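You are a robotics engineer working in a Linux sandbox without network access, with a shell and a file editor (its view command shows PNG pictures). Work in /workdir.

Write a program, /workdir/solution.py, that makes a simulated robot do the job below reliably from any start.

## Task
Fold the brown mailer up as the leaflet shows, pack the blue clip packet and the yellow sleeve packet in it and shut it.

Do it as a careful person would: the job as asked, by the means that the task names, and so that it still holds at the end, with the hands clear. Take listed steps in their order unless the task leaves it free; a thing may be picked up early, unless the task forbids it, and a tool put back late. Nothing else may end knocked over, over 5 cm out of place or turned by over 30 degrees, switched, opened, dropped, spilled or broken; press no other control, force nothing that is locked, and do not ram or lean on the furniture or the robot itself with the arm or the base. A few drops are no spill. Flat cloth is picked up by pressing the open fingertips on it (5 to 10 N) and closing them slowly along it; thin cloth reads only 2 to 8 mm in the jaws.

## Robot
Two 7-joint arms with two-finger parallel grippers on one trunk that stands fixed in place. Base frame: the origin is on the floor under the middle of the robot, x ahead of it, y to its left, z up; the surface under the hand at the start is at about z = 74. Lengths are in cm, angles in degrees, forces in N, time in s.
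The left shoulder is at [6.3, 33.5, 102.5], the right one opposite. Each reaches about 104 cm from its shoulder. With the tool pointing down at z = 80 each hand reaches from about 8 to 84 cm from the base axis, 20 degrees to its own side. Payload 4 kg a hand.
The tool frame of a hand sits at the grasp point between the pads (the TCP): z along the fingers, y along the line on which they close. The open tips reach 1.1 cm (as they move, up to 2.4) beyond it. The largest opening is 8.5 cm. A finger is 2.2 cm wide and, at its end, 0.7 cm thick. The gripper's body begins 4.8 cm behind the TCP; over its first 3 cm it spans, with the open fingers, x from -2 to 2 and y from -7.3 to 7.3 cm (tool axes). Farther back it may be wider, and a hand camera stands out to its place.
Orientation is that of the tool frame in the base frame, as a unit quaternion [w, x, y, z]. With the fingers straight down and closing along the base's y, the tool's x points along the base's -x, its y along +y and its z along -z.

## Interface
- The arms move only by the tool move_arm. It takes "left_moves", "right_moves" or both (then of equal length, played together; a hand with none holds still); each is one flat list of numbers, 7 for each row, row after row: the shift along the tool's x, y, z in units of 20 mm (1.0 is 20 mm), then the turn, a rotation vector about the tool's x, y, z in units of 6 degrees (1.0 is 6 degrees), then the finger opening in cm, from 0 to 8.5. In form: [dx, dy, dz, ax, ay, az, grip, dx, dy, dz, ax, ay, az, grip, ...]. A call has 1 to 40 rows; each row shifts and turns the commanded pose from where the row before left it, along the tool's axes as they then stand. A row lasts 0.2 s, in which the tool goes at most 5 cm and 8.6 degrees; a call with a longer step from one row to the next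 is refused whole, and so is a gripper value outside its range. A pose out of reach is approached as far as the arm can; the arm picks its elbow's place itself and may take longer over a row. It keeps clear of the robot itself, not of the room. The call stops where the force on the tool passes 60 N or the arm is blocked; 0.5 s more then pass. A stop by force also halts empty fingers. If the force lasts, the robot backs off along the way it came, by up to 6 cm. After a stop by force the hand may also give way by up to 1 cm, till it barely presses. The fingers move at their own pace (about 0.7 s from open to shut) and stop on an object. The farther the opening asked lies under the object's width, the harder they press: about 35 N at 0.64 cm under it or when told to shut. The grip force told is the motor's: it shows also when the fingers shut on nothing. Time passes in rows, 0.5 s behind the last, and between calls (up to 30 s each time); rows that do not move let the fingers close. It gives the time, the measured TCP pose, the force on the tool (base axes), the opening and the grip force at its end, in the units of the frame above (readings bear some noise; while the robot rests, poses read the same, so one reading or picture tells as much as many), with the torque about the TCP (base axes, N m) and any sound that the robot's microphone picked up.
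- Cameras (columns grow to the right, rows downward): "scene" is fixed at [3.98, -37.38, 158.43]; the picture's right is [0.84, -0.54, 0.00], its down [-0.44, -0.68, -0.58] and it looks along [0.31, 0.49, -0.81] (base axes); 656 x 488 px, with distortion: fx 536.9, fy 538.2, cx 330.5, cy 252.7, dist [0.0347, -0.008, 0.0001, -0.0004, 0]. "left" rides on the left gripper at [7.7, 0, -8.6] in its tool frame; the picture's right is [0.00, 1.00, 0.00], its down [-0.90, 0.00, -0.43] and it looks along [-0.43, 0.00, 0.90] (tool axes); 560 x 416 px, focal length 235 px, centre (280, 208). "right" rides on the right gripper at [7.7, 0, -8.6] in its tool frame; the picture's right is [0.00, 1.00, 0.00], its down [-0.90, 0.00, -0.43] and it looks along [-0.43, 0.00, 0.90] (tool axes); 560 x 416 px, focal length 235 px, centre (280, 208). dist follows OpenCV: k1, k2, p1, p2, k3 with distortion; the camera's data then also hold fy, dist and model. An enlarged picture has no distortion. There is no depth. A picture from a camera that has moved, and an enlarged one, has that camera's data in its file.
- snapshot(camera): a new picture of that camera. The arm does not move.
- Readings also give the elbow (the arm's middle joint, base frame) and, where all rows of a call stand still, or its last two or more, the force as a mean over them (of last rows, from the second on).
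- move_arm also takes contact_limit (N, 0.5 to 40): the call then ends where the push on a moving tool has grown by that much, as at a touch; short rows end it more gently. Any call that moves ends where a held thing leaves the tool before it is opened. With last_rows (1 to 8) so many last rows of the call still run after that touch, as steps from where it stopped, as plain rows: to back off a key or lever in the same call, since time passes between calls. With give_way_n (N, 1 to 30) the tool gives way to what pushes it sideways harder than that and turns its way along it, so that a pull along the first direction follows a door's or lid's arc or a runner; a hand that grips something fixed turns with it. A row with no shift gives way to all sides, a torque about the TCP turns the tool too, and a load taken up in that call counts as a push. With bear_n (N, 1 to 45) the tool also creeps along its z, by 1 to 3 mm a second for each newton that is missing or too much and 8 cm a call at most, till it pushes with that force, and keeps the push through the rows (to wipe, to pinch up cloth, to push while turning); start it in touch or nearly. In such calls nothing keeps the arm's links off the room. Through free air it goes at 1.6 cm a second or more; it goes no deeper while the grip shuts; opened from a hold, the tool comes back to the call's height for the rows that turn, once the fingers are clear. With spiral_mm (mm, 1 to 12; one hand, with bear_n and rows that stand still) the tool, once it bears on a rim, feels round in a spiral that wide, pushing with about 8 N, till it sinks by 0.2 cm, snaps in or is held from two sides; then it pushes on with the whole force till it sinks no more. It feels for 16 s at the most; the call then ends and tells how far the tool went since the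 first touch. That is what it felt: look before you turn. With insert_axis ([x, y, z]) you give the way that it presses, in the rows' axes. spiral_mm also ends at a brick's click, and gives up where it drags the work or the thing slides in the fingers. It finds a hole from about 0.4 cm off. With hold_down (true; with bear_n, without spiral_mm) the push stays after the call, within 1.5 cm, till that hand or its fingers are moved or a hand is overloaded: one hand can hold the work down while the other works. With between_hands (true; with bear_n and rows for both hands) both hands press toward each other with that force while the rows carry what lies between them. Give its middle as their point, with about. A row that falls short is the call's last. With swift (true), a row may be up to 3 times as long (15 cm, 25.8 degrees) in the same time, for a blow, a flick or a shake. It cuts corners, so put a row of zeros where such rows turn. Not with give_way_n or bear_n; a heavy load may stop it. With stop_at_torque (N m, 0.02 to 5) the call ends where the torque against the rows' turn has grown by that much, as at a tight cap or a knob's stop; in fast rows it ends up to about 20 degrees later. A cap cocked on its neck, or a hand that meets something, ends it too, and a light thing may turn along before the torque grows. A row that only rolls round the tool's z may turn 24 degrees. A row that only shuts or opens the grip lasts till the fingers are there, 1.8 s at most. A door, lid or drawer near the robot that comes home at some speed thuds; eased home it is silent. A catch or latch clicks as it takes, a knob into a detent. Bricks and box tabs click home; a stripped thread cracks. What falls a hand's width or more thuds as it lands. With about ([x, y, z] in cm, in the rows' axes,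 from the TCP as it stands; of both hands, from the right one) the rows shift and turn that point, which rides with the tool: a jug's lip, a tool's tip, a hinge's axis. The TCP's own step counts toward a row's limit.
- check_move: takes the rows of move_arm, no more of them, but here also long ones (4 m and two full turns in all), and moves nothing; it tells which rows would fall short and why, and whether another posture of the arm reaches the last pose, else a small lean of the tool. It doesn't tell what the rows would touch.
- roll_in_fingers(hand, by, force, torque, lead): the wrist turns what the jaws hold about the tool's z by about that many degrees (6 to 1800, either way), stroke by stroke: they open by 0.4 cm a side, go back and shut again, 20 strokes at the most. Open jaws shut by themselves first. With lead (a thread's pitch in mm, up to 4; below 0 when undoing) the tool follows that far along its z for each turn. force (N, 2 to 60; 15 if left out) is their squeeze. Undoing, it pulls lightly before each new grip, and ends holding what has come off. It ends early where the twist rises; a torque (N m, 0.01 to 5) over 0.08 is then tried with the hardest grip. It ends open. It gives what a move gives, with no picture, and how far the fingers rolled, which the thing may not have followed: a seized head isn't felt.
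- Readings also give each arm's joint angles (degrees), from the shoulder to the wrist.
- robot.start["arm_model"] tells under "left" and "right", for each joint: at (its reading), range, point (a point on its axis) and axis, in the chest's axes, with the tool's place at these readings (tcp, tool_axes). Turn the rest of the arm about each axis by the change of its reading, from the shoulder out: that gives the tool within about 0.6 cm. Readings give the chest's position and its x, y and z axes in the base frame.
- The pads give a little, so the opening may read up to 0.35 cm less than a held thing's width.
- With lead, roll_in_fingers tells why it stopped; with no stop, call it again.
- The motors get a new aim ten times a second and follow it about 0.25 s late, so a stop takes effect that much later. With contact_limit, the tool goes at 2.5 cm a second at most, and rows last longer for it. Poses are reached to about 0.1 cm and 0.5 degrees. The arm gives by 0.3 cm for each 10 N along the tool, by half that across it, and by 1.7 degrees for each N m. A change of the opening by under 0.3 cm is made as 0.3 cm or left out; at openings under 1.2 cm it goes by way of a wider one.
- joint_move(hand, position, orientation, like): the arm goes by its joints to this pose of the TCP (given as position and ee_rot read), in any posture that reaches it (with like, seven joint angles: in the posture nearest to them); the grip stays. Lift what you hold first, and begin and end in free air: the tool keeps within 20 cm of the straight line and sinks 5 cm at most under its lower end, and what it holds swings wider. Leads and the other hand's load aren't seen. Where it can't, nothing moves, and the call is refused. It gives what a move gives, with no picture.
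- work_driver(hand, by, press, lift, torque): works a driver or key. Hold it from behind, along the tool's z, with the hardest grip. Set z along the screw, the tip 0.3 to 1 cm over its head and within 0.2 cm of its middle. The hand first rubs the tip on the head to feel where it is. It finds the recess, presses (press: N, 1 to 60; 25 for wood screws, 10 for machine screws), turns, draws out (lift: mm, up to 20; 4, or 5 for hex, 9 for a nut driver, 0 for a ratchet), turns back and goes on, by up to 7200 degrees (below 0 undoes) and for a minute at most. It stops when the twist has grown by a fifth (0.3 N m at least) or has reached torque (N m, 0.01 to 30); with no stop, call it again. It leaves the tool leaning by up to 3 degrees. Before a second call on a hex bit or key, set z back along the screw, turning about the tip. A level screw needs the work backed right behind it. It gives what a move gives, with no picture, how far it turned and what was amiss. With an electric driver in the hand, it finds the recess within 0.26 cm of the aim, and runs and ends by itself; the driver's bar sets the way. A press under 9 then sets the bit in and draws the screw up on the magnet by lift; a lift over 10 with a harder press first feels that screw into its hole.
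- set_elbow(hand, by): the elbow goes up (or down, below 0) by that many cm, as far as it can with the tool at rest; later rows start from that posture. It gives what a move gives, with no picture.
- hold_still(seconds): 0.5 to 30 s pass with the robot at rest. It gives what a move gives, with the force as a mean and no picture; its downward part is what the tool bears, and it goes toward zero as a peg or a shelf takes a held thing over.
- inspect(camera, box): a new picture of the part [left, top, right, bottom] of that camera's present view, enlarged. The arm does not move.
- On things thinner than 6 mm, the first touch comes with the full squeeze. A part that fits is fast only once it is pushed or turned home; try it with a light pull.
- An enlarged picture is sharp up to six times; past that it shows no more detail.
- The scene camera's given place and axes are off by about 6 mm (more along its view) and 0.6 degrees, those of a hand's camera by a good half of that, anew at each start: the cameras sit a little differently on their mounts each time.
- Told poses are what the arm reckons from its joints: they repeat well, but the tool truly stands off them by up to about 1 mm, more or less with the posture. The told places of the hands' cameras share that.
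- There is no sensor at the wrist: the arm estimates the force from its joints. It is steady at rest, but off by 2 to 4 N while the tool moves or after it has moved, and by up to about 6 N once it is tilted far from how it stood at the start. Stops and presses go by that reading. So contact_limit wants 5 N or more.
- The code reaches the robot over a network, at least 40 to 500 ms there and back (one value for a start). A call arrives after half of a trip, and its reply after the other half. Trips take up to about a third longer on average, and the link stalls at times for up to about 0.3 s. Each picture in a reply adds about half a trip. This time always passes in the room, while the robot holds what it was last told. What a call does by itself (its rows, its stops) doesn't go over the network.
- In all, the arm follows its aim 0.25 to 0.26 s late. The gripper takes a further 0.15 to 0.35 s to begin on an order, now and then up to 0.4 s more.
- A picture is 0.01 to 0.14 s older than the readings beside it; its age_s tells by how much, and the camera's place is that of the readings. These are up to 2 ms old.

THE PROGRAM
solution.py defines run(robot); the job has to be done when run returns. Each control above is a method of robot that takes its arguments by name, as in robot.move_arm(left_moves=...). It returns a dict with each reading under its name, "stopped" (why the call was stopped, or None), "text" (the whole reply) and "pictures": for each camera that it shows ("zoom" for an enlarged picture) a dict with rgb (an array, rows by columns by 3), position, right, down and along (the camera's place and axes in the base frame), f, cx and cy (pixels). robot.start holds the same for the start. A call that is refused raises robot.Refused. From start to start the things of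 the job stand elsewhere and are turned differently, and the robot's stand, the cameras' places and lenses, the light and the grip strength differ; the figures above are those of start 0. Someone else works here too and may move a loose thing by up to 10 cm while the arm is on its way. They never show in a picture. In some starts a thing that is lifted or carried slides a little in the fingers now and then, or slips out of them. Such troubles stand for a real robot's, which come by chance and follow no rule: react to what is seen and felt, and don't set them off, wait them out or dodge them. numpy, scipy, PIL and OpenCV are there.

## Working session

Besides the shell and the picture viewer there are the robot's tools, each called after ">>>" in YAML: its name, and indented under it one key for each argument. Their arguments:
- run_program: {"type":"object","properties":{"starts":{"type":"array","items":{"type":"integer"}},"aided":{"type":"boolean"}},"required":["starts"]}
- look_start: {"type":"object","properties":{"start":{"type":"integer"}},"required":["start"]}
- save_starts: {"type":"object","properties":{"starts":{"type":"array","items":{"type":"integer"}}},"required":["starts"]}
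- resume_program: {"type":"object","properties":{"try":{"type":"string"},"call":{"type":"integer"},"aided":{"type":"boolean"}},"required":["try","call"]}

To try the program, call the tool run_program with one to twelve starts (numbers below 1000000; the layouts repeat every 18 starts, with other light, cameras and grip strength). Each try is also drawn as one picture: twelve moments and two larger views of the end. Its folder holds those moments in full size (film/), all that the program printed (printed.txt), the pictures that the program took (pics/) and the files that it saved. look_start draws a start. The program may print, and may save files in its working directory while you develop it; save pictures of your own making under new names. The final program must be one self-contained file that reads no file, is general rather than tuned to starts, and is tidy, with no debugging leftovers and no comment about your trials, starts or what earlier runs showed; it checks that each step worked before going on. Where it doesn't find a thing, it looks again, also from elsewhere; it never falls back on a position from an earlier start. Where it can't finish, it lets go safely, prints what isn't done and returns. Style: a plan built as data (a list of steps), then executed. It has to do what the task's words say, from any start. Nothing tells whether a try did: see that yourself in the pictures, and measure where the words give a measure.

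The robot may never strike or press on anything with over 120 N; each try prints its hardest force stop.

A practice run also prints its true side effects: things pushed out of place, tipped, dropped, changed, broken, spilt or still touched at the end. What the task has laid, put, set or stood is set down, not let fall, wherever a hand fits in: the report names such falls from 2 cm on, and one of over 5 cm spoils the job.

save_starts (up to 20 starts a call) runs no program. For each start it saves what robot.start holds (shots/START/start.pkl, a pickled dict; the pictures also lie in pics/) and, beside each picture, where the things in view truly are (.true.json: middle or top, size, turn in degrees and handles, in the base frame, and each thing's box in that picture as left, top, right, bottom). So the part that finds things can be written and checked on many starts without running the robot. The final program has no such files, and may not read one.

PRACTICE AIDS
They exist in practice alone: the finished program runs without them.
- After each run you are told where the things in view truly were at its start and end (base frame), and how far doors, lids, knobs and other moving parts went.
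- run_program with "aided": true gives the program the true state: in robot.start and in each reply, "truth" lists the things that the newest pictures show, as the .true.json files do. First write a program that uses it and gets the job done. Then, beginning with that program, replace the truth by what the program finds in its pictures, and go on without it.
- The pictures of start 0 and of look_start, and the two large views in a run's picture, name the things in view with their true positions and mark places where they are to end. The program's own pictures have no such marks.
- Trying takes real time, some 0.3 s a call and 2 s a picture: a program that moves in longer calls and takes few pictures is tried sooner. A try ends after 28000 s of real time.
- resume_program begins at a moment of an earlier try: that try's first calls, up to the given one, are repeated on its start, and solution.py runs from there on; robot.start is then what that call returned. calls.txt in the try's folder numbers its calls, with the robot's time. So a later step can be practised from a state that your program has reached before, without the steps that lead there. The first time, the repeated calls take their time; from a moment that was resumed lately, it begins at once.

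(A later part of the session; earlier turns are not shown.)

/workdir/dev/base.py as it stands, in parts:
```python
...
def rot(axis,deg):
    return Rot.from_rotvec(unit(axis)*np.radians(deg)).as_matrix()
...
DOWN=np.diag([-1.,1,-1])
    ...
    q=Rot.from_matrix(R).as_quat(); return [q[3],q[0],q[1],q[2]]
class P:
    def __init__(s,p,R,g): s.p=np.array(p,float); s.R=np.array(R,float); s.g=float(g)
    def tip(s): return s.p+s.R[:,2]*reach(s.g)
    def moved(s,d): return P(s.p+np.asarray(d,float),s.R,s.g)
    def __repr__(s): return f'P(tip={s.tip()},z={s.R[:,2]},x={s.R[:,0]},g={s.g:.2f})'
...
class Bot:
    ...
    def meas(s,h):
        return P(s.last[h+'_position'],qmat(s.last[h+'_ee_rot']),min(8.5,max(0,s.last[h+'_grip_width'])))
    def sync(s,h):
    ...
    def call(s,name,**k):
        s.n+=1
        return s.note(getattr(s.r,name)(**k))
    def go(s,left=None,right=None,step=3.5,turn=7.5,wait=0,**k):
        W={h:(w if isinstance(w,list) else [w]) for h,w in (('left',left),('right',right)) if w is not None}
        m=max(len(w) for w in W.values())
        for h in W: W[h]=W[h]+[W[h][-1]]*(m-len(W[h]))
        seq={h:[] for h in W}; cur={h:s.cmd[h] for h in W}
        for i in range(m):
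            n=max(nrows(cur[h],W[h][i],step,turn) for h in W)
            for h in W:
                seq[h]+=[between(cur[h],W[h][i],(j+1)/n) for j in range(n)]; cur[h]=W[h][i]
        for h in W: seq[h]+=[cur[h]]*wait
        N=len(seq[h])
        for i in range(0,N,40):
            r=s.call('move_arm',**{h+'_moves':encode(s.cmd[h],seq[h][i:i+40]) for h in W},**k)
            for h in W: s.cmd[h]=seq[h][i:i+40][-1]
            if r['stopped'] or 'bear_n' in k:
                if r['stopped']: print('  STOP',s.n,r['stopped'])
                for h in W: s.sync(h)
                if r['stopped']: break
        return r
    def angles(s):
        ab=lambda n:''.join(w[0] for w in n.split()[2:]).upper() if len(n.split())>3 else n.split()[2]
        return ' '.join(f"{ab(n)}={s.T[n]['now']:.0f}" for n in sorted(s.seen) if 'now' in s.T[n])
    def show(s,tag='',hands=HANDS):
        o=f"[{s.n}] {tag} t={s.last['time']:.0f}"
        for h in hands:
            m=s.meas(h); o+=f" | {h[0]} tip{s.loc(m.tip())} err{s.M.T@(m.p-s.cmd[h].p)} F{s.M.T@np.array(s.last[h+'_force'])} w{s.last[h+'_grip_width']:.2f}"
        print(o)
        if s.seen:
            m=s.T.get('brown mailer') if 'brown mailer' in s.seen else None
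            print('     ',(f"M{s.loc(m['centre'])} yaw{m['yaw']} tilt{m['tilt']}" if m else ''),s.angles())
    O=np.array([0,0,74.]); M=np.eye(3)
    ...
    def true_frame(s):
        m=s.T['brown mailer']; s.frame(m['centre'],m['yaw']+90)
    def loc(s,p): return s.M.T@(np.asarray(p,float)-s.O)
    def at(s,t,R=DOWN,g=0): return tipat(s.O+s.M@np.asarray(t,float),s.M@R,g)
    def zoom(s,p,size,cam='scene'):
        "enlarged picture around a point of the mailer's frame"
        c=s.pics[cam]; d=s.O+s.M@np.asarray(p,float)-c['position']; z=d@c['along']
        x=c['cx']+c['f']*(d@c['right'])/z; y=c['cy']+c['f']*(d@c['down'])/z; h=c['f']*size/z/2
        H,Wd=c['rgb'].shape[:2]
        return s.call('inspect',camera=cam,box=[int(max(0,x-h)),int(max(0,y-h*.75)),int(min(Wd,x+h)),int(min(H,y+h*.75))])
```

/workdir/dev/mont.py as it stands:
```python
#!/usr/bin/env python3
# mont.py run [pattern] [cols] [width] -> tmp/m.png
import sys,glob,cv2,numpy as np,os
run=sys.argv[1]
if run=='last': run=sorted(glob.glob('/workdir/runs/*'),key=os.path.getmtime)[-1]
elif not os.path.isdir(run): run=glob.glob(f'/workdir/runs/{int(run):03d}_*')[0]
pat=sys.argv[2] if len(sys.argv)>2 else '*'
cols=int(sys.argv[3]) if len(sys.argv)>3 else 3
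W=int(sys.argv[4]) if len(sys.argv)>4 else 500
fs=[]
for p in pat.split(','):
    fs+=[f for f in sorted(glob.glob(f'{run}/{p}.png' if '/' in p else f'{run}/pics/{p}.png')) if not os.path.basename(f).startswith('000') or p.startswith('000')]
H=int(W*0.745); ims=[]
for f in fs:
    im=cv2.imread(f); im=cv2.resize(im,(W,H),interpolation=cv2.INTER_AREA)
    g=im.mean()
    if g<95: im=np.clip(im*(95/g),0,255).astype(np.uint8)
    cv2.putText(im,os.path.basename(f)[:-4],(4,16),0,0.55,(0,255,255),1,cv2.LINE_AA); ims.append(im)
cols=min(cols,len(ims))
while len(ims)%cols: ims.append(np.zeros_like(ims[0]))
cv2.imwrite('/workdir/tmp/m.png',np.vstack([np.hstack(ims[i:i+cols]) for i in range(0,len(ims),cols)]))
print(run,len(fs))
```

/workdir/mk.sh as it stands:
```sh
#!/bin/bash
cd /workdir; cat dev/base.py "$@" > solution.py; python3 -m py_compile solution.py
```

View /workdir/tmp/m.png

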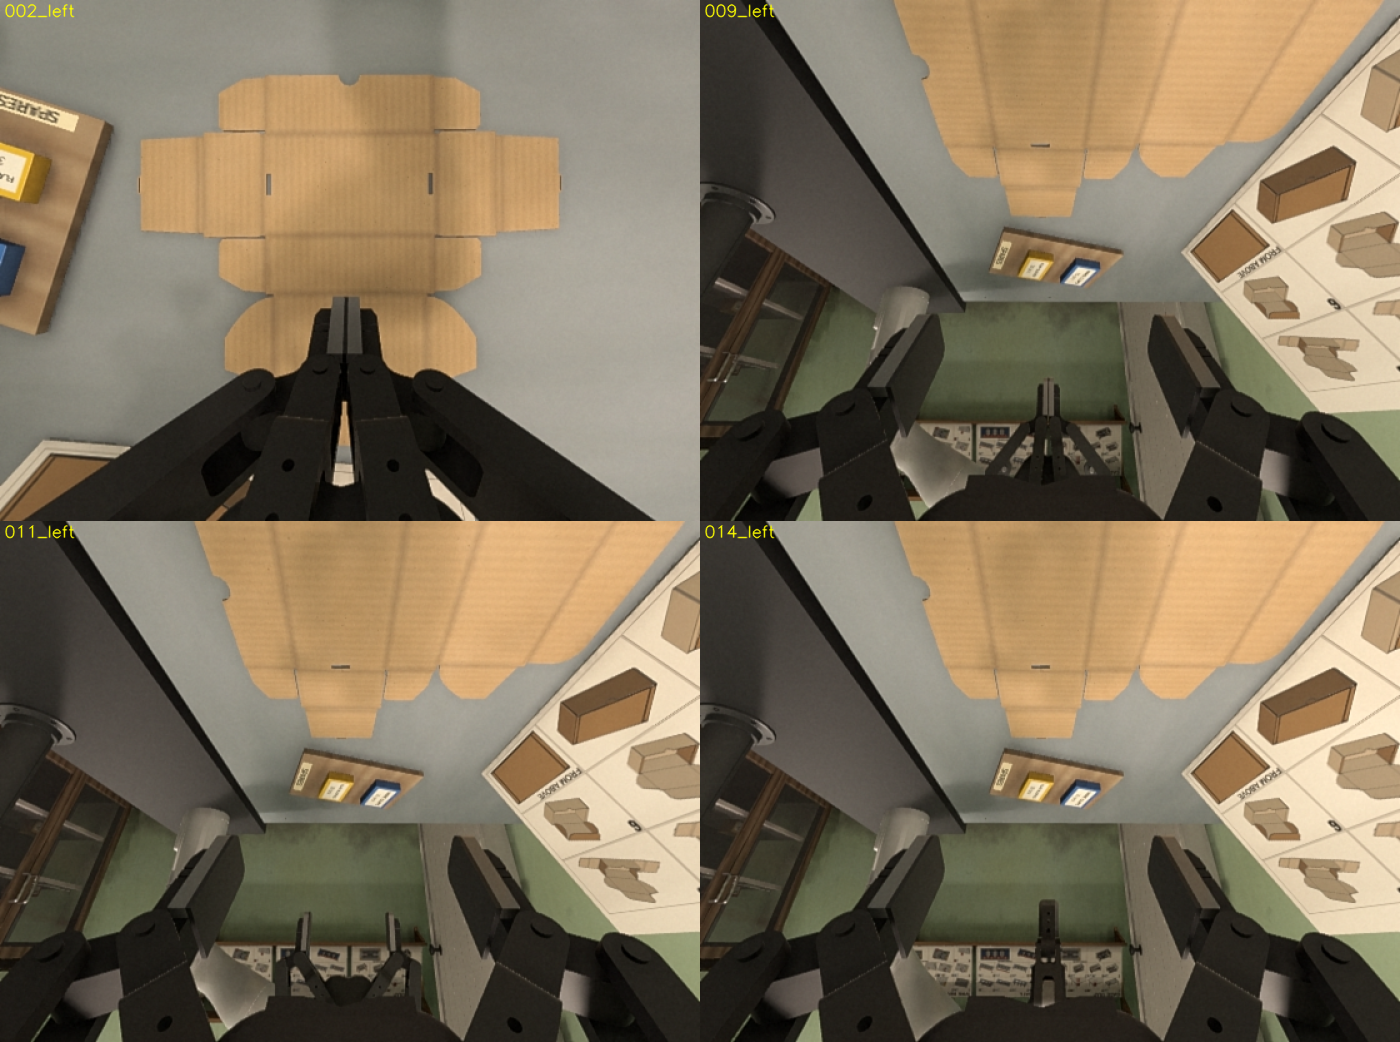

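```bash
cd /workdir; cat > dev/rect.py <<'E'
import json,cv2,numpy as np
def load(f):
    c=json.load(open(f[:-4]+'.json')); c={k:(np.array(v) if isinstance(v,list) else v) for k,v in c.items()}; c['rgb']=cv2.imread(f); return c
def proj(c,p):
    d=p-c['position']; z=d@c['along']; x=d@c['right']/z; y=d@c['down']/z
    if 'dist' in c:
        k1,k2,p1,p2,k3=c['dist']; r=x*x+y*y; s=1+k1*r+k2*r*r+k3*r**3
        x,y=x*s+2*p1*x*y+p2*(r+2*x*x),y*s+p1*(r+2*y*y)+2*p2*x*y
    return c['cx']+c['f']*x,c['cy']+c.get('fy',c['f'])*y
def rect(c,O,yaw,ur,vr,s,z=74.3):
    u,v=np.meshgrid(np.arange(ur[1],ur[0],-1/s),np.arange(vr[1],vr[0],-1/s),indexing='ij')
    a=np.radians(yaw); p=np.stack([O[0]+u*np.cos(a)-v*np.sin(a),O[1]+u*np.sin(a)+v*np.cos(a),u*0+z],-1)
    x,y=proj(c,p); return cv2.remap(c['rgb'],x.astype('f')-.5,y.astype('f')-.5,cv2.INTER_CUBIC)
def grid(im,ur,vr,s):
    o=im.copy()
    for u in range(int(ur[0]),int(ur[1])+1):
        y=int(round((ur[1]-u)*s)); cv2.line(o,(0,y),(im.shape[1],y),(255,0,0),1); cv2.putText(im,str(u),(0,y),0,.4,(0,0,255))
    for v in range(int(vr[0]),int(vr[1])+1):
        x=int(round((vr[1]-v)*s)); cv2.line(o,(x,0),(x,im.shape[0]),(255,0,0),1); cv2.putText(im,str(v),(x,12),0,.4,(0,0,255))
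    return cv2.addWeighted(im,.8,o,.2,0)
E
python3 - <<'E'
import sys; sys.path.insert(0,'dev')
from rect import *
ur,vr,s=(-12,13),(-23,23),40
out=None
for k in (3,4,5,6):
    im=rect(load(f'runs/004_start10/pics/00{k}_zoom.png'),(39.0,18.6),-0.7,ur,vr,s)
    m=cv2.erode((im.sum(2)>0).astype('u1'),np.ones((7,7)))>0
    if out is None: out=im
    out[m]=im[m]
cv2.imwrite('tmp/r1.png',grid(out,ur,vr,s))
ur,vr=(4,28),(-15,15)
im=rect(load('runs/003_start8/pics/011_zoom.png'),(41.0,20.7),30.2,ur,vr,s)
cv2.imwrite('tmp/r2.png',grid(im,ur,vr,s))
E
```

```text
(no output)
```

View /workdir/tmp/r1.png

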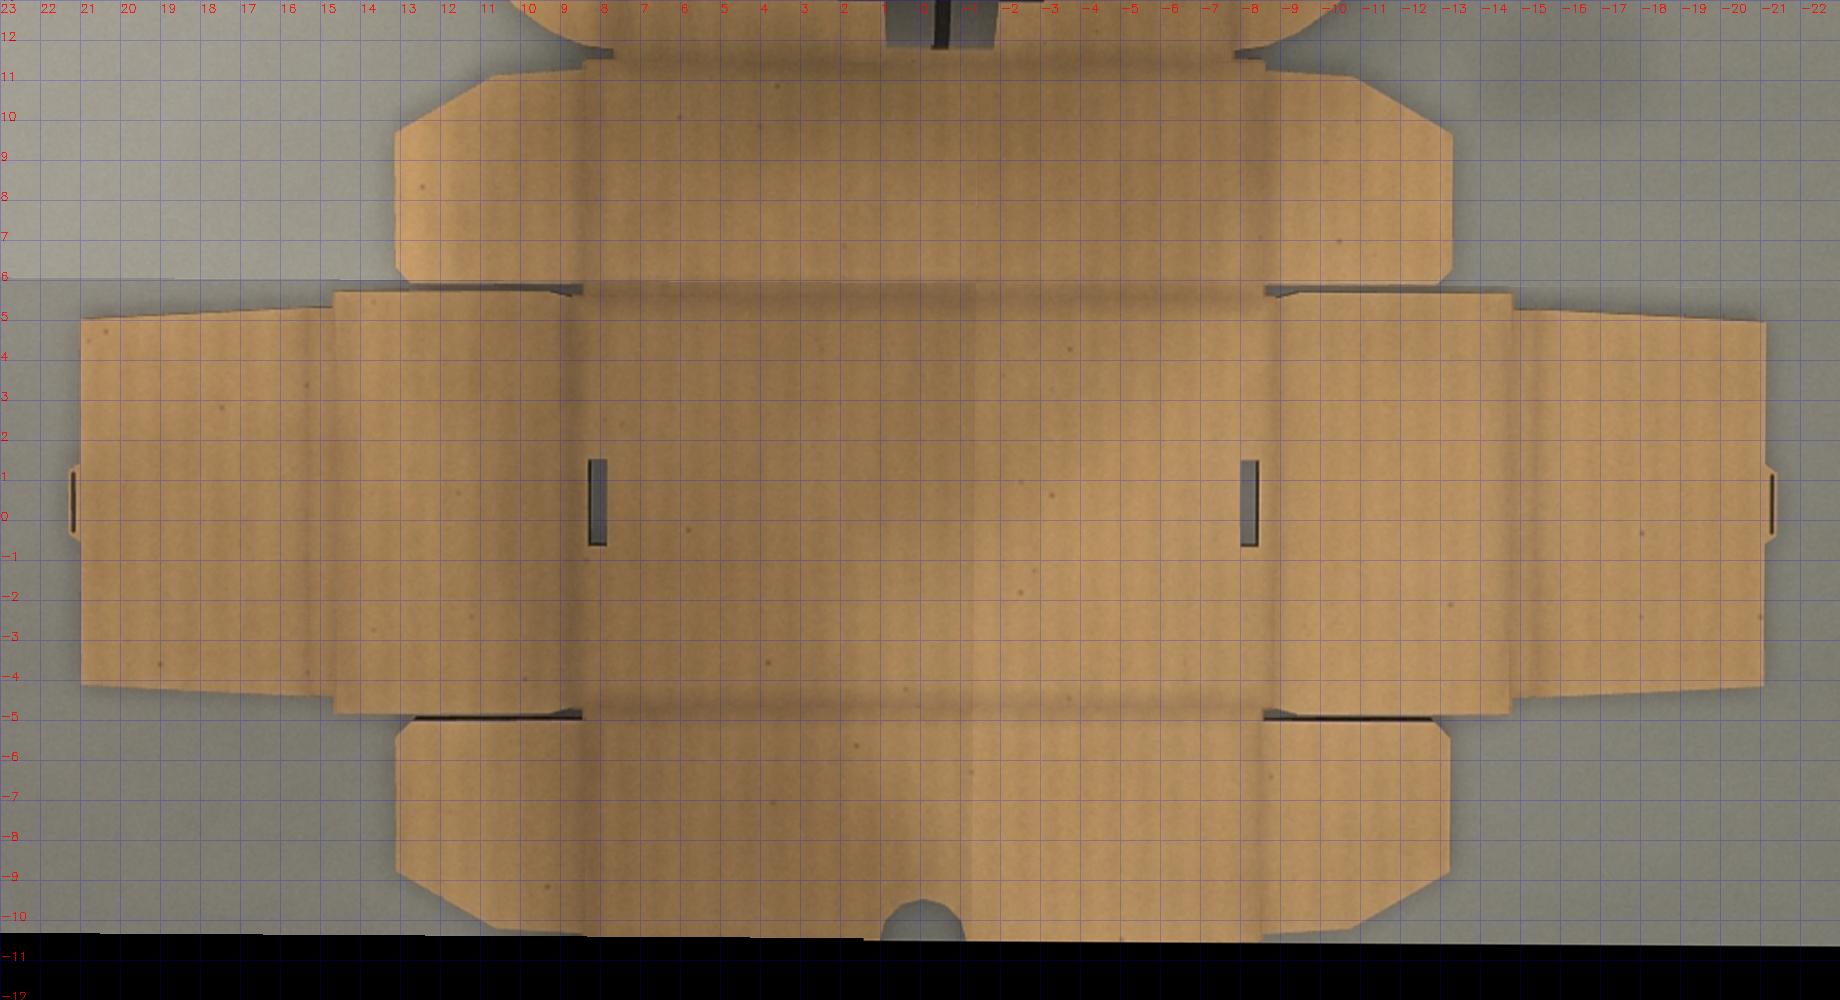

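View /workdir/tmp/r2.png

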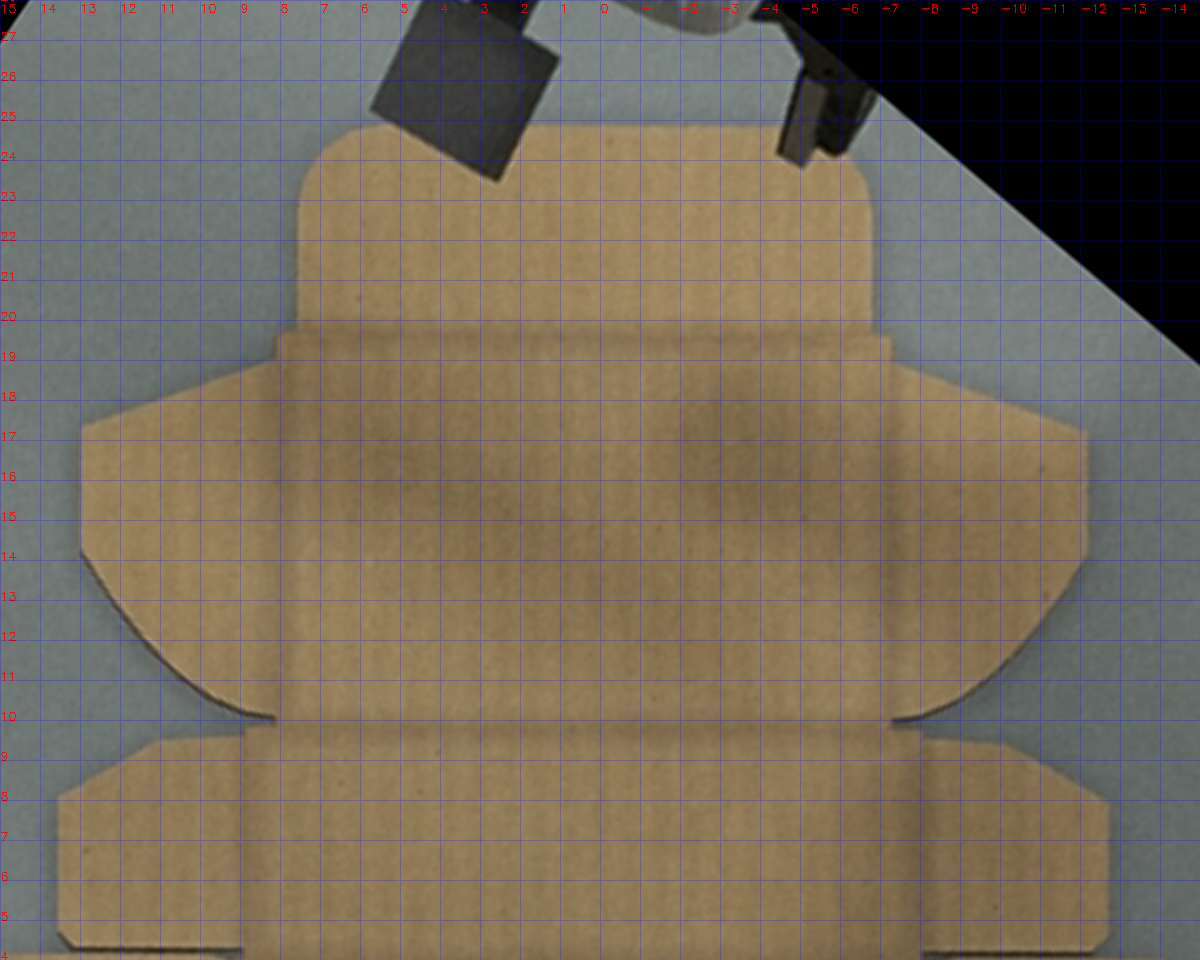

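```bash
cd /workdir; cat > dev/e2.py <<'E'
def run(robot):
    b=Bot(robot); b.true_frame()
    RL=rot(X,-35)@DOWN
    RR=rot(X,0)@DOWN
    b.go(left=[b.at([0,4,8],RL),b.at([0,4,1.0],RL)],right=[b.at([-13,-4.5,10],RR),b.at([-13,-4.5,1.0],RR)]); b.show('above')
    b.go(left=b.at([0,4,0.3],RL),wait=3); b.show('hold')
    b.go(left=b.cmd['left'].moved([0,0,-0.2]),wait=3); b.show('hold')
    b.go(right=b.at([-13,-4.5,-0.5],RR),step=0.2,contact_limit=5); b.show('touch')
    b.go(right=b.at([-12.6,-4.5,0.05],RR),wait=2); b.show('near','r right'.split()[1:])
    for u in (-12.3,-12.15,-12.0,-11.9):
        b.go(right=b.at([u,-4.5,0.05],RR),wait=3); b.show('push',['right'])
    r=5.9-0.25
    def arc(a): return b.at([-5.16-r*np.cos(np.radians(a))-1.1,-4.5,0.05+r*np.sin(np.radians(a))],RR)
    for a in (5,10,20,30,45):
        b.go(right=arc(a),step=0.3,wait=2); b.show(f'arc{a}',['right'])
    b.zoom([-6,0,2],30)
E
./mk.sh dev/e2.py
```

```text
(no output)
```

>>> run_program:
  starts: [1]
  aided: true

```text
start 1: the program ran to its end; ended at 24 s after 15 calls; force stops 0; side effects: mailer is still touched; picture: runs/005_start1/film.png
truly, at the start (base frame, cm): brown mailer middle [39.3, 21.2, 74.1], turned -100.0 degrees; blue clip packet middle [48.3, -18.6, 76.2], turned 65.0 degrees; brown mailer inside top [39.7, 21.1, 74.3], turned -100.0 degrees; yellow sleeve packet middle [56.5, -22.4, 76.2], turned 65.0 degrees; brown mailer back wall middle [47.3, 19.8, 74.1], turned to -0.0 degrees (shut 90.0, open 0.0); brown mailer left back ear middle [49.0, 30.4, 74.1], turned to 0.0 degrees (shut 90.0, open 0.0); brown mailer lid middle [55.1, 18.4, 74.1], turned to -0.0 degrees (shut 90.0, open 0.0); spares work board middle [53.3, -20.9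, 74.7], turned 65.0 degrees; brown mailer left lid wing middle [56.8, 28.0, 74.1], turned to 0.0 degrees (shut 90.0, open 0.0); brown mailer left outer wall middle [41.4, 32.8, 74.1], turned to -0.0 degrees (shut 90.0, open 0.0); brown mailer left wall top middle [41.9, 36.0, 74.1], turned to -0.0 degrees (shut 90.0, open 0.0); brown mailer right back ear middle [45.2, 9.2, 74.1], turned to 0.0 degrees (shut 90.0, open 0.0); brown mailer tuck flap middle [62.5, 17.0, 74.1], turned to -0.0 degrees (shut 90.0, open 0.0); brown mailer right lid wing middle [53.4, 8.7, 74.1], turned to 0.0 degrees (shut 90.0, open 0.0); brown mailer left inner wall middle [42.5, 39.2, 74.1], turned to -0.0 degrees (shut 90.0, open 0.0); brown mailer front wall middle [31.3, 22.6, 74.1], turned to 0.0 degrees (shut 90.0, open 0.0)
truly, at the end (base frame, cm): brown mailer middle [39.5, 21.2, 74.1], turned -99.0 degrees; blue clip packet middle [48.3, -18.6, 76.2], turned 65.0 degrees; brown mailer inside top [39.9, 21.1, 74.3], turned -99.0 degrees; yellow sleeve packet middle [56.5, -22.4, 76.2], turned 65.0 degrees; brown mailer left outer wall middle [41.4, 32.8, 74.1], turned to 0.0 degrees (shut 90.0, open 0.0); brown mailer front wall middle [31.5, 22.5, 74.2], turned to 0.6 degrees (shut 90.0, open 0.0); brown mailer right front ear middle [29.9, 11.8, 74.2], turned to 0.0 degrees (shut 90.0, open 0.0); brown mailer left front ear middle [33.4, 33.1, 74.2], turned to 0.0 degrees (shut 90.0, open 0.0); brown mailer left back ear middle [49.1, 30.5, 74.2], turned to 0.0 degrees (shut 90.0, open 0.0); brown mailer left wall top middle [41.9, 36.1, 74.2], turned to -0.0 degrees (shut 90.0, open 0.0); brown mailer back wall middle [47.5, 19.9, 74.1], turned to 0.0 degrees (shut 90.0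, open 0.0); brown mailer left inner wall middle [42.4, 39.2, 74.2], turned to -0.0 degrees (shut 90.0, open 0.0); brown mailer right outer wall middle [37.6, 9.5, 74.1], turned to 0.0 degrees (shut 90.0, open 0.0); brown mailer right wall top middle [37.0, 6.3, 74.1], turned to -0.0 degrees (shut 90.0, open 0.0); brown mailer left lid wing middle [56.9, 28.3, 74.1], turned to 0.0 degrees (shut 90.0, open 0.0); brown mailer lid middle [55.3, 18.6, 74.1], turned to -0.0 degrees (shut 90.0, open 0.0)
truly, parts that move: brown mailer back wall turns from 90 (shut) to 0 (open) degrees: -0 at the start, -0 to -0 on the way, 0 at the end; brown mailer left back ear turns from 90 (shut) to 0 (open) degrees: 0 at the start, 0 to 0 on the way, 0 at the end; brown mailer lid turns from 90 (shut) to 0 (open) degrees: -0 at the start, -0 to -0 on the way, -0 at the end; brown mailer left lid wing turns from 90 (shut) to 0 (open) degrees: 0 at the start, 0 to 0 on the way, 0 at the end; brown mailer left outer wall turns from 90 (shut) to 0 (open) degrees: -0 at the start, -0 to -0 on the way, 0 at the end; brown mailer left wall top turns from 90 (shut) to 0 (open) degrees: -0 at the start, -0 to -0 on the way, -0 at the end; brown mailer right back ear turns from 90 (shut) to 0 (open) degrees: 0 at the start, 0 to 0 on the way, 0 at the end; brown mailer tuck flap turns from 90 (shut) to 0 (open) degrees: -0 at the start, -0 to -0 on the way, -0 at the end
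ed in row 8 (right hand): the force on the tool changed by as much as was asked; the commanded pose now lies on the row's line, as far along as the tool got
[4] touch t=9 | l tip[-0.03  3.92  0.49] err[-0.02 -0.07  0.38] F[-3.57  1.81  3.  ] w0.00 | r tip[-12.98  -4.52  -0.01] err[0. 0. 0.] F[-0.48 -3.03  1.8 ] w0.00
      M[0.  0.  0.1] yaw-100.0 tilt0 BW=0 FW=0 LBE=0 LFE=0 LIW=-0 LLW=0 LOW=0 LWT=-0 lid=-0 RFE=0 ROW=0 RWT=-0
[5] near t=10 | r tip[-12.59  -4.47   0.03] err[ 0.    0.03 -0.02] F[-0.72 -1.65  0.8 ] w0.00
      M[0.  0.  0.1] yaw-100.0 tilt0 BW=0 FW=0 LBE=0 LFE=0 LIW=-0 LLW=0 LOW=0 LWT=-0 lid=-0 RFE=0 ROW=0 RWT=-0
[6] push t=12 | r tip[-12.29  -4.49   0.03] err[ 0.    0.02 -0.02] F[-0.97 -1.39  0.4 ] w0.00
      M[0.  0.  0.1] yaw-100.0 tilt0 BW=0 FW=0 LBE=0 LFE=0 LIW=-0 LLW=0 LOW=0 LWT=-0 lid=-0 RFE=0 ROW=0 RWT=-0
[7] push t=13 | r tip[-12.16  -4.49   0.04] err[-0.02  0.02 -0.01] F[-0.48 -1.91  0.1 ] w0.00
      M[0.  0.  0.1] yaw-100.0 tilt0 BW=0 FW=0 LBE=0 LFE=0 LIW=-0 LLW=0 LOW=0 LWT=-0 lid=-0 RFE=0 ROW=0 RWT=-0
[8] push t=15 | r tip[-12.02  -4.48   0.06] err[-0.03  0.03  0.01] F[-1.65 -2.73 -0.9 ] w0.00
      M[0.1  0.02 0.1 ] yaw-100.0 tilt0 BW=0 FW=0 LBE=0 LFE=0 LIW=-0 LLW=0 LOW=0 LWT=-0 lid=0 RFE=0 ROW=0 RWT=-0
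[9] push t=16 | r tip[-11.89  -4.49   0.07] err[-0.    0.02  0.02] F[-1.45 -2.69 -0.6 ] w0.00
      M[0.2  0.03 0.1 ] yaw-99.0 tilt0 BW=0 FW=0 LBE=0 LFE=0 LIW=-0 LLW=0 LOW=0 LWT=-0 lid=-0 RFE=0 ROW=0 RWT=-0
[10] arc5 t=17 | r tip[-11.88  -4.5    0.56] err[-0.    0.01  0.02] F[ 1.11 -2.24 -0.8 ] w0.00
      M[0.2  0.03 0.1 ] yaw-99.0 tilt0 BW=0 FW=1 LBE=0 LFE=0 LIW=-0 LLW=0 LOW=0 LWT=-0 lid=-0 RFE=0 ROW=0 RWT=-0
[11] arc10 t=19 | r tip[-11.81  -4.46   1.03] err[ 0.01  0.05 -0.  ] F[-1.38 -1.97 -1.2 ] w0.00
      M[0.2  0.03 0.1 ] yaw-99.0 tilt0 BW=0 FW=1 LBE=0 LFE=0 LIW=-0 LLW=0 LOW=0 LWT=-0 lid=-0 RFE=0 ROW=0 RWT=-0
[12] arc20 t=20 | r tip[-11.55  -4.46   2.02] err[0.01 0.04 0.04] F[ 0.07 -2.12 -1.3 ] w0.00
      M[0.2  0.03 0.1 ] yaw-99.0 tilt0 BW=0 FW=1 LBE=0 LFE=0 LIW=-0 LLW=0 LOW=0 LWT=-0 lid=-0 RFE=0 ROW=0 RWT=-0
[13] arc30 t=22 | r tip[-11.17  -4.5    2.87] err[-0.03  0.01 -0.01] F[ 0.99 -2.16  0.2 ] w0.00
      M[0.2  0.03 0.1 ] yaw-99.0 tilt0 BW=0 FW=1 LBE=0 LFE=0 LIW=-0 LLW=0 LOW=0 LWT=-0 lid=-0 RFE=0 ROW=0 RWT=-0
[14] arc45 t=24 | r tip[-10.28  -4.51   4.04] err[-0.04 -0.01 -0.01] F[-1.65 -2.73  0.7 ] w0.00
      M[0.2  0.03 0.1 ] yaw-99.0 tilt0 BW=0 FW=1 LBE=0 LFE=0 LIW=-0 LLW=0 LOW=0 LWT=-0 lid=-0 RFE=0 ROW=0 RWT=-0
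```

```bash
cd /workdir; head -8 runs/005_start1/printed.txt | cut -c1-220; dev/mont.py last '*zoom' 1 656
```

```text
[1] above t=4 | l tip[-0.03  3.87  1.  ] err[-0.02 -0.11 -0.01] F[-4.16  0.59  1.8 ] w0.00 | r tip[-12.99  -4.52   0.94] err[ 0.02 -0.02 -0.06] F[-0.39 -1.8  -0.6 ] w0.00
      M[0.  0.  0.1] yaw-100.0 tilt0 BW=-0 FW=0 LBE=0 LFE=-0 LIW=-0 LLW=0 LOW=-0 LWT=-0 lid=-0 RFE=-0 ROW=-0 RWT=-0
[2] hold t=6 | l tip[-0.02  3.92  0.46] err[-0.02 -0.07  0.15] F[-4.65  1.01  5.9 ] w0.00 | r tip[-12.95  -4.54   1.01] err[ 0.05 -0.05  0.01] F[-0.51 -1.71  0.4 ] w0.00
      M[0.  0.  0.1] yaw-100.0 tilt0 BW=0 FW=0 LBE=0 LFE=0 LIW=-0 LLW=0 LOW=0 LWT=-0 lid=-0 RFE=0 ROW=0 RWT=-0
[3] hold t=7 | l tip[-0.02  3.92  0.42] err[-0.02 -0.07  0.31] F[-4.63  1.52  9.  ] w0.00 | r tip[-12.95  -4.54   1.01] err[ 0.05 -0.05  0.01] F[-0.49 -1.81  1.2 ] w0.00
      M[0.  0.  0.1] yaw-100.0 tilt0 BW=0 FW=0 LBE=0 LFE=0 LIW=-0 LLW=0 LOW=0 LWT=-0 lid=-0 RFE=0 ROW=0 RWT=-0
  STOP 4 stopped in row 8 (right hand): the force on the tool changed by as much as was asked; the commanded pose now lies on the row's line, as far along as the tool got
[4] touch t=9 | l tip[-0.03  3.92  0.49] err[-0.02 -0.07  0.38] F[-3.57  1.81  3.  ] w0.00 | r tip[-12.98  -4.52  -0.01] err[0. 0. 0.] F[-0.48 -3.03  1.8 ] w0.00
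/workdir/runs/005_start1 1
```

View /workdir/tmp/m.png

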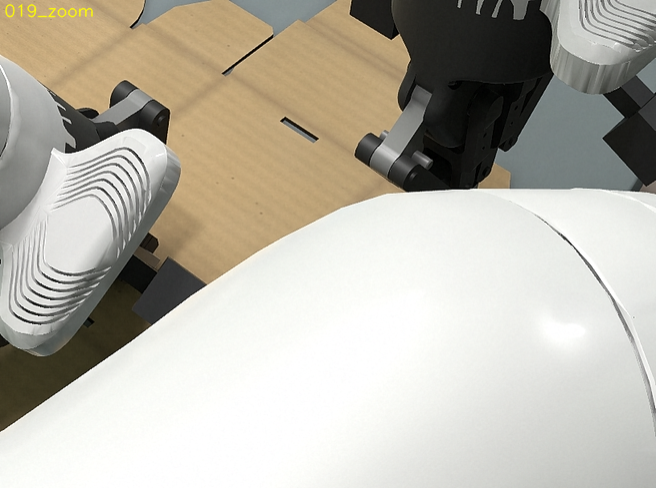

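```bash
cd /workdir; python3 - <<'E'
s=open('dev/base.py').read()
s=s.replace("""            m=s.meas(h); o+=f" | {h[0]} tip{s.loc(m.tip())} err{s.M.T@(m.p-s.cmd[h].p)} F{s.M.T@np.array(s.last[h+'_force'])} w{s.last[h+'_grip_width']:.2f}"
        print(o)
        if s.seen:
            m=s.T.get('brown mailer') if 'brown mailer' in s.seen else None
            print('     ',(f"M{s.loc(m['centre'])} yaw{m['yaw']} tilt{m['tilt']}" if m else ''),s.angles())""",
"""            m=s.meas(h); o+=f" |{h[0]} {fmt(s.loc(m.tip()))} e{fmt(s.M.T@(m.p-s.cmd[h].p))} F{fmt(s.M.T@np.array(s.last[h+'_force']),0)} w{s.last[h+'_grip_width']:.1f}"
        if s.seen:
            m=s.T.get('brown mailer') if 'brown mailer' in s.seen else None
            o+=' '+(f"M{fmt(s.loc(m['centre']),1)} y{m['yaw']:.0f} t{m['tilt']} " if m else '')+s.angles()
        print(o)""")
s=s.replace("""if 'now' in s.T[n])""","""if abs(s.T[n].get('now',0))>=0.5)""")
s=s.replace("class P:","def fmt(v,n=2): return '('+','.join(f'{x:.{n}f}' for x in v)+')'\nclass P:")
s=s.replace("print('  STOP',s.n,r['stopped'])","print('  STOP',s.n,r['stopped'][:90])")
open('dev/base.py','w').write(s)
E
cat > dev/e2.py <<'E'
def run(robot):
    b=Bot(robot); b.true_frame()
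    RL=rot(X,-35)@DOWN
    RR=rot(X,0)@DOWN
    b.go(left=[b.at([0,4,8],RL),b.at([0,4,0.8],RL)],right=[b.at([-13,-4.5,10],RR),b.at([-13,-4.5,1.0],RR)]); b.show('above')
    b.go(left=b.cmd['left'],wait=3,bear_n=20,hold_down=True,insert_axis=list(b.cmd['left'].R.T@-Z)); b.show('hold')
    b.go(right=b.at([-12.6,-4.5,0.05],RR),wait=2); b.show('near')
    for u in (-12.15,-12.0,-11.9):
        b.go(right=b.at([u,-4.5,0.05],RR),wait=3); b.show('push',['right'])
    r=5.9-0.25
    def arc(a): return b.at([-5.16-r*np.cos(np.radians(a))-1.1,-4.5,0.05+r*np.sin(np.radians(a))],RR)
    for a in (5,10,20,30,45):
        b.go(right=arc(a),step=0.3,wait=2); b.show(f'arc{a}',['right'])
        if a in (5,30): b.call('snapshot',camera='right')
    b.show()
    b.zoom([-6,0,2],30)
E
./mk.sh dev/e2.py
```

```text
(no output)
```

>>> run_program:
  starts: [11]
  aided: true

```text
start 11: the program ran to its end; ended at 21 s after 14 calls; force stops 0; side effects: mailer is still touched; picture: runs/006_start11/film.png
truly, at the start (base frame, cm): brown mailer middle [47.0, 21.4, 74.1], turned -93.0 degrees; blue clip packet middle [58.3, -5.3, 76.2], turned -61.0 degrees; brown mailer inside top [47.4, 21.3, 74.3], turned -93.0 degrees; yellow sleeve packet middle [50.5, -9.6, 76.2], turned -61.0 degrees; brown mailer left wall top middle [47.9, 36.4, 74.1], turned to -0.0 degrees (shut 90.0, open 0.0); brown mailer left inner wall middle [48.1, 39.6, 74.1], turned to -0.0 degrees (shut 90.0, open 0.0); brown mailer left outer wall middle [47.7, 33.1, 74.1], turned to -0.0 degrees (shut 90.0, open 0.0); brown mailer left back ear middle [55.6, 31.6, 74.1], turned to 0.0 degrees (shut 90.0, open 0.0); brown mailer left front ear middle [39.7, 32.5, 74.1], turned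 to -0.0 degrees (shut 90.0, open 0.0); brown mailer left lid wing middle [63.6, 30.2, 74.1], turned to 0.0 degrees (shut 90.0, open 0.0); brown mailer back wall middle [55.1, 20.9, 74.1], turned to -0.0 degrees (shut 90.0, open 0.0); spares work board middle [53.5, -7.9, 74.7], turned -61.0 degrees; brown mailer front wall middle [38.9, 21.8, 74.1], turned to 0.0 degrees (shut 90.0, open 0.0); brown mailer lid middle [63.0, 20.4, 74.1], turned to -0.0 degrees (shut 90.0, open 0.0); brown mailer right inner wall middle [45.9, 3.1, 74.1], turned to -0.0 degrees (shut 90.0, open 0.0); brown mailer tuck flap middle [70.6, 20.0, 74.1], turned to -0.0 degrees (shut 90.0, open 0.0)
truly, at the end (base frame, cm): brown mailer middle [47.1, 21.3, 74.1], turned -93.0 degrees; blue clip packet middle [58.3, -5.3, 76.2], turned -61.0 degrees; brown mailer inside top [47.5, 21.3, 74.3], turned -93.0 degrees; yellow sleeve packet middle [50.5, -9.6, 76.2], turned -61.0 degrees; brown mailer left outer wall middle [47.7, 33.1, 74.1], turned to 0.0 degrees (shut 90.0, open 0.0); brown mailer front wall middle [39.0, 21.8, 74.2], turned to 1.2 degrees (shut 90.0, open 0.0); brown mailer right front ear middle [38.5, 11.1, 74.2], turned to 0.0 degrees (shut 90.0, open 0.0); brown mailer left front ear middle [39.7, 32.5, 74.2], turned to 0.0 degrees (shut 90.0, open 0.0); brown mailer left back ear middle [55.6, 31.6, 74.1], turned to 0.0 degrees (shut 90.0, open 0.0); brown mailer left wall top middle [47.9, 36.4, 74.2], turned to -0.0 degrees (shut 90.0, open 0.0); brown mailer back wall middle [55.2, 20.9, 74.1], turned to 0.0 degrees (shut 90.0, open 0.0); brown mailer left inner wall middle [48.1, 39.6, 74.2], turned to -0.0 degrees (shut 90.0, open 0.0); brown mailer right outer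 wall middle [46.4, 9.6, 74.1], turned to 0.0 degrees (shut 90.0, open 0.0); brown mailer right wall top middle [46.2, 6.3, 74.2], turned to -0.0 degrees (shut 90.0, open 0.0); brown mailer left lid wing middle [63.7, 30.3, 74.2], turned to 0.0 degrees (shut 90.0, open 0.0); brown mailer lid middle [63.1, 20.4, 74.2], turned to -0.0 degrees (shut 90.0, open 0.0)
truly, parts that move: brown mailer left wall top turns from 90 (shut) to 0 (open) degrees: -0 at the start, -0 to -0 on the way, -0 at the end; brown mailer left inner wall turns from 90 (shut) to 0 (open) degrees: -0 at the start, -0 to -0 on the way, -0 at the end; brown mailer left outer wall turns from 90 (shut) to 0 (open) degrees: -0 at the start, -0 to -0 on the way, 0 at the end; brown mailer left back ear turns from 90 (shut) to 0 (open) degrees: 0 at the start, 0 to 0 on the way, 0 at the end; brown mailer left front ear turns from 90 (shut) to 0 (open) degrees: -0 at the start, -0 to -0 on the way, 0 at the end; brown mailer left lid wing turns from 90 (shut) to 0 (open) degrees: 0 at the start, 0 to 0 on the way, 0 at the end; brown mailer back wall turns from 90 (shut) to 0 (open) degrees: -0 at the start, -0 to -0 on the way, 0 at the end; brown mailer front wall turns from 90 (shut) to 0 (open) degrees: 0 at the start, 0 to 1.2 on the way, 1.2 at the end
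[1] above t=4 |l (0.01,3.95,0.80) e(0.01,-0.04,-0.01) F(0,0,1) w0.0 |r (-12.97,-4.54,0.87) e(0.03,-0.04,-0.13) F(0,-0,0) w0.0 M(0.0,0.0,0.1) y-93 t0 
[2] hold t=5 |l (0.00,3.93,0.37) e(0.00,0.00,0.00) F(-6,-1,20) w0.0 |r (-12.97,-4.58,0.96) e(0.02,-0.08,-0.04) F(-0,-0,-0) w0.0 M(0.0,0.0,0.1) y-93 t0 
[3] near t=6 |l (0.01,3.93,0.37) e(0.01,0.00,0.00) F(-6,-1,20) w0.0 |r (-12.55,-4.59,0.01) e(0.04,-0.09,-0.04) F(-1,0,1) w0.0 M(0.0,0.0,0.1) y-93 t0 
[4] push t=8 |r (-12.16,-4.55,0.03) e(-0.02,-0.05,-0.02) F(-1,1,0) w0.0 M(0.0,0.0,0.1) y-93 t0 
[5] push t=9 |r (-12.14,-4.54,0.06) e(-0.14,-0.04,0.01) F(-3,0,0) w0.0 M(0.0,-0.1,0.1) y-93 t0 
[6] push t=11 |r (-12.12,-4.55,0.06) e(-0.22,-0.05,0.01) F(-5,1,2) w0.0 M(0.0,-0.1,0.1) y-93 t0 
[7] arc5 t=12 |r (-11.82,-4.54,0.51) e(0.06,-0.04,-0.03) F(-1,-0,0) w0.0 M(0.1,-0.1,0.1) y-93 t0 FW=1
[9] arc10 t=14 |r (-11.78,-4.58,0.96) e(0.04,-0.08,-0.07) F(-1,-0,-0) w0.0 M(0.1,-0.1,0.1) y-93 t0 FW=1
[10] arc20 t=16 |r (-11.57,-4.59,2.00) e(-0.01,-0.09,0.02) F(-1,-0,1) w0.0 M(0.1,-0.1,0.1) y-93 t0 FW=1
[11] arc30 t=18 |r (-11.17,-4.61,2.79) e(-0.02,-0.11,-0.09) F(-0,-0,1) w0.0 M(0.1,-0.1,0.1) y-93 t0 FW=1
[13] arc45 t=20 |r (-10.27,-4.60,4.00) e(-0.02,-0.10,-0.05) F(-1,-1,1) w0.0 M(0.1,-0.1,0.1) y-93 t0 FW=1
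[13]  t=20 |l (0.03,3.93,0.38) e(0.03,0.00,0.01) F(-5,-1,20) w0.0 |r (-10.27,-4.60,4.00) e(-0.02,-0.10,-0.05) F(-1,-1,1) w0.0 M(0.1,-0.1,0.1) y-93 t0 FW=1
```

```bash
cd /workdir; dev/mont.py last '*' 3 600
```

```text
/workdir/runs/006_start11 3
```

View /workdir/tmp/m.png

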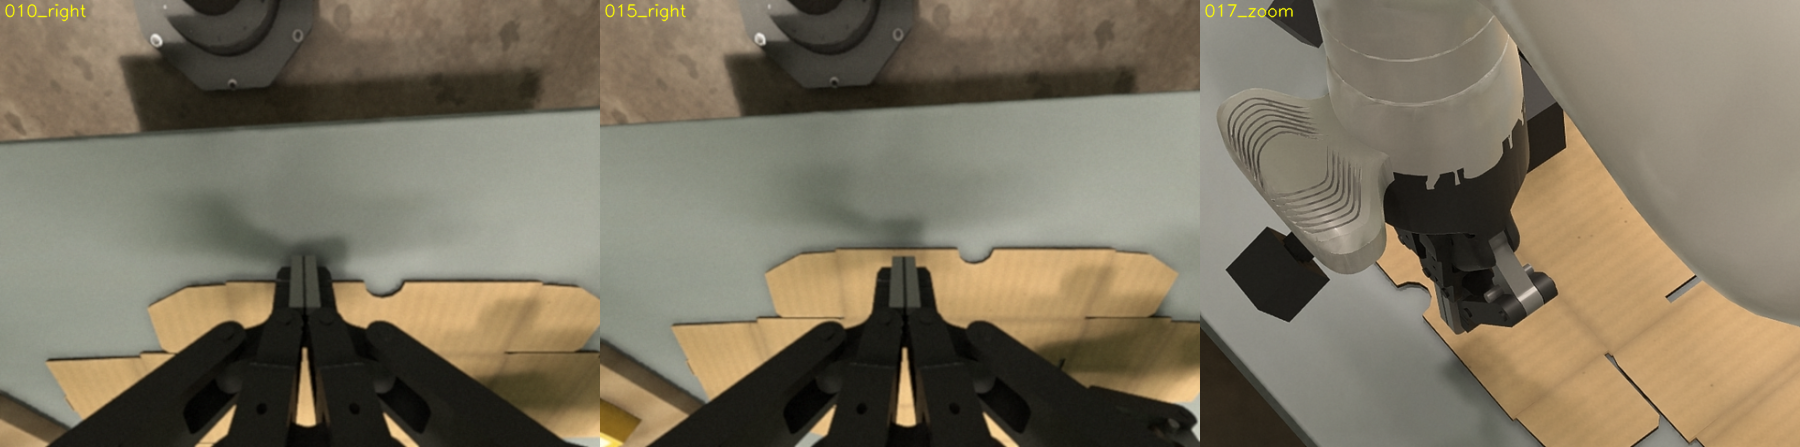

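```bash
cd /workdir; cat > dev/e2.py <<'E'
def run(robot):
    b=Bot(robot); b.true_frame()
    RL=rot(X,-35)@DOWN
    RR=rot(X,0)@DOWN
    b.go(left=[b.at([0,4,8],RL),b.at([0,4,0.8],RL)],right=[b.at([-13,-4.5,10],RR),b.at([-13,-4.5,1.0],RR)])
    b.go(left=b.cmd['left'],wait=3,bear_n=35,hold_down=True,insert_axis=list(b.cmd['left'].R.T@-Z)); b.show('hold')
    b.go(right=b.at([-12.6,-4.5,0.0],RR),wait=2)
    for u in (-11.9,-11.5):
        b.go(right=b.at([u,-4.5,0.0],RR),wait=3); b.show('push',['right'])
    r=5.9-0.65
    def arc(a): return b.at([-5.16-r*np.cos(np.radians(a))-1.1,-4.5,0.0+5.9*np.sin(np.radians(a))],RR)
    for a in (1,2,3,5,10,20,30,45):
        b.go(right=arc(a),step=0.15,wait=2); b.show(f'arc{a}',['right'])
        if a in (5,30): b.call('snapshot',camera='right')
    b.show()
    b.zoom([-6,0,2],30)
E
./mk.sh dev/e2.py
```

```text
(no output)
```

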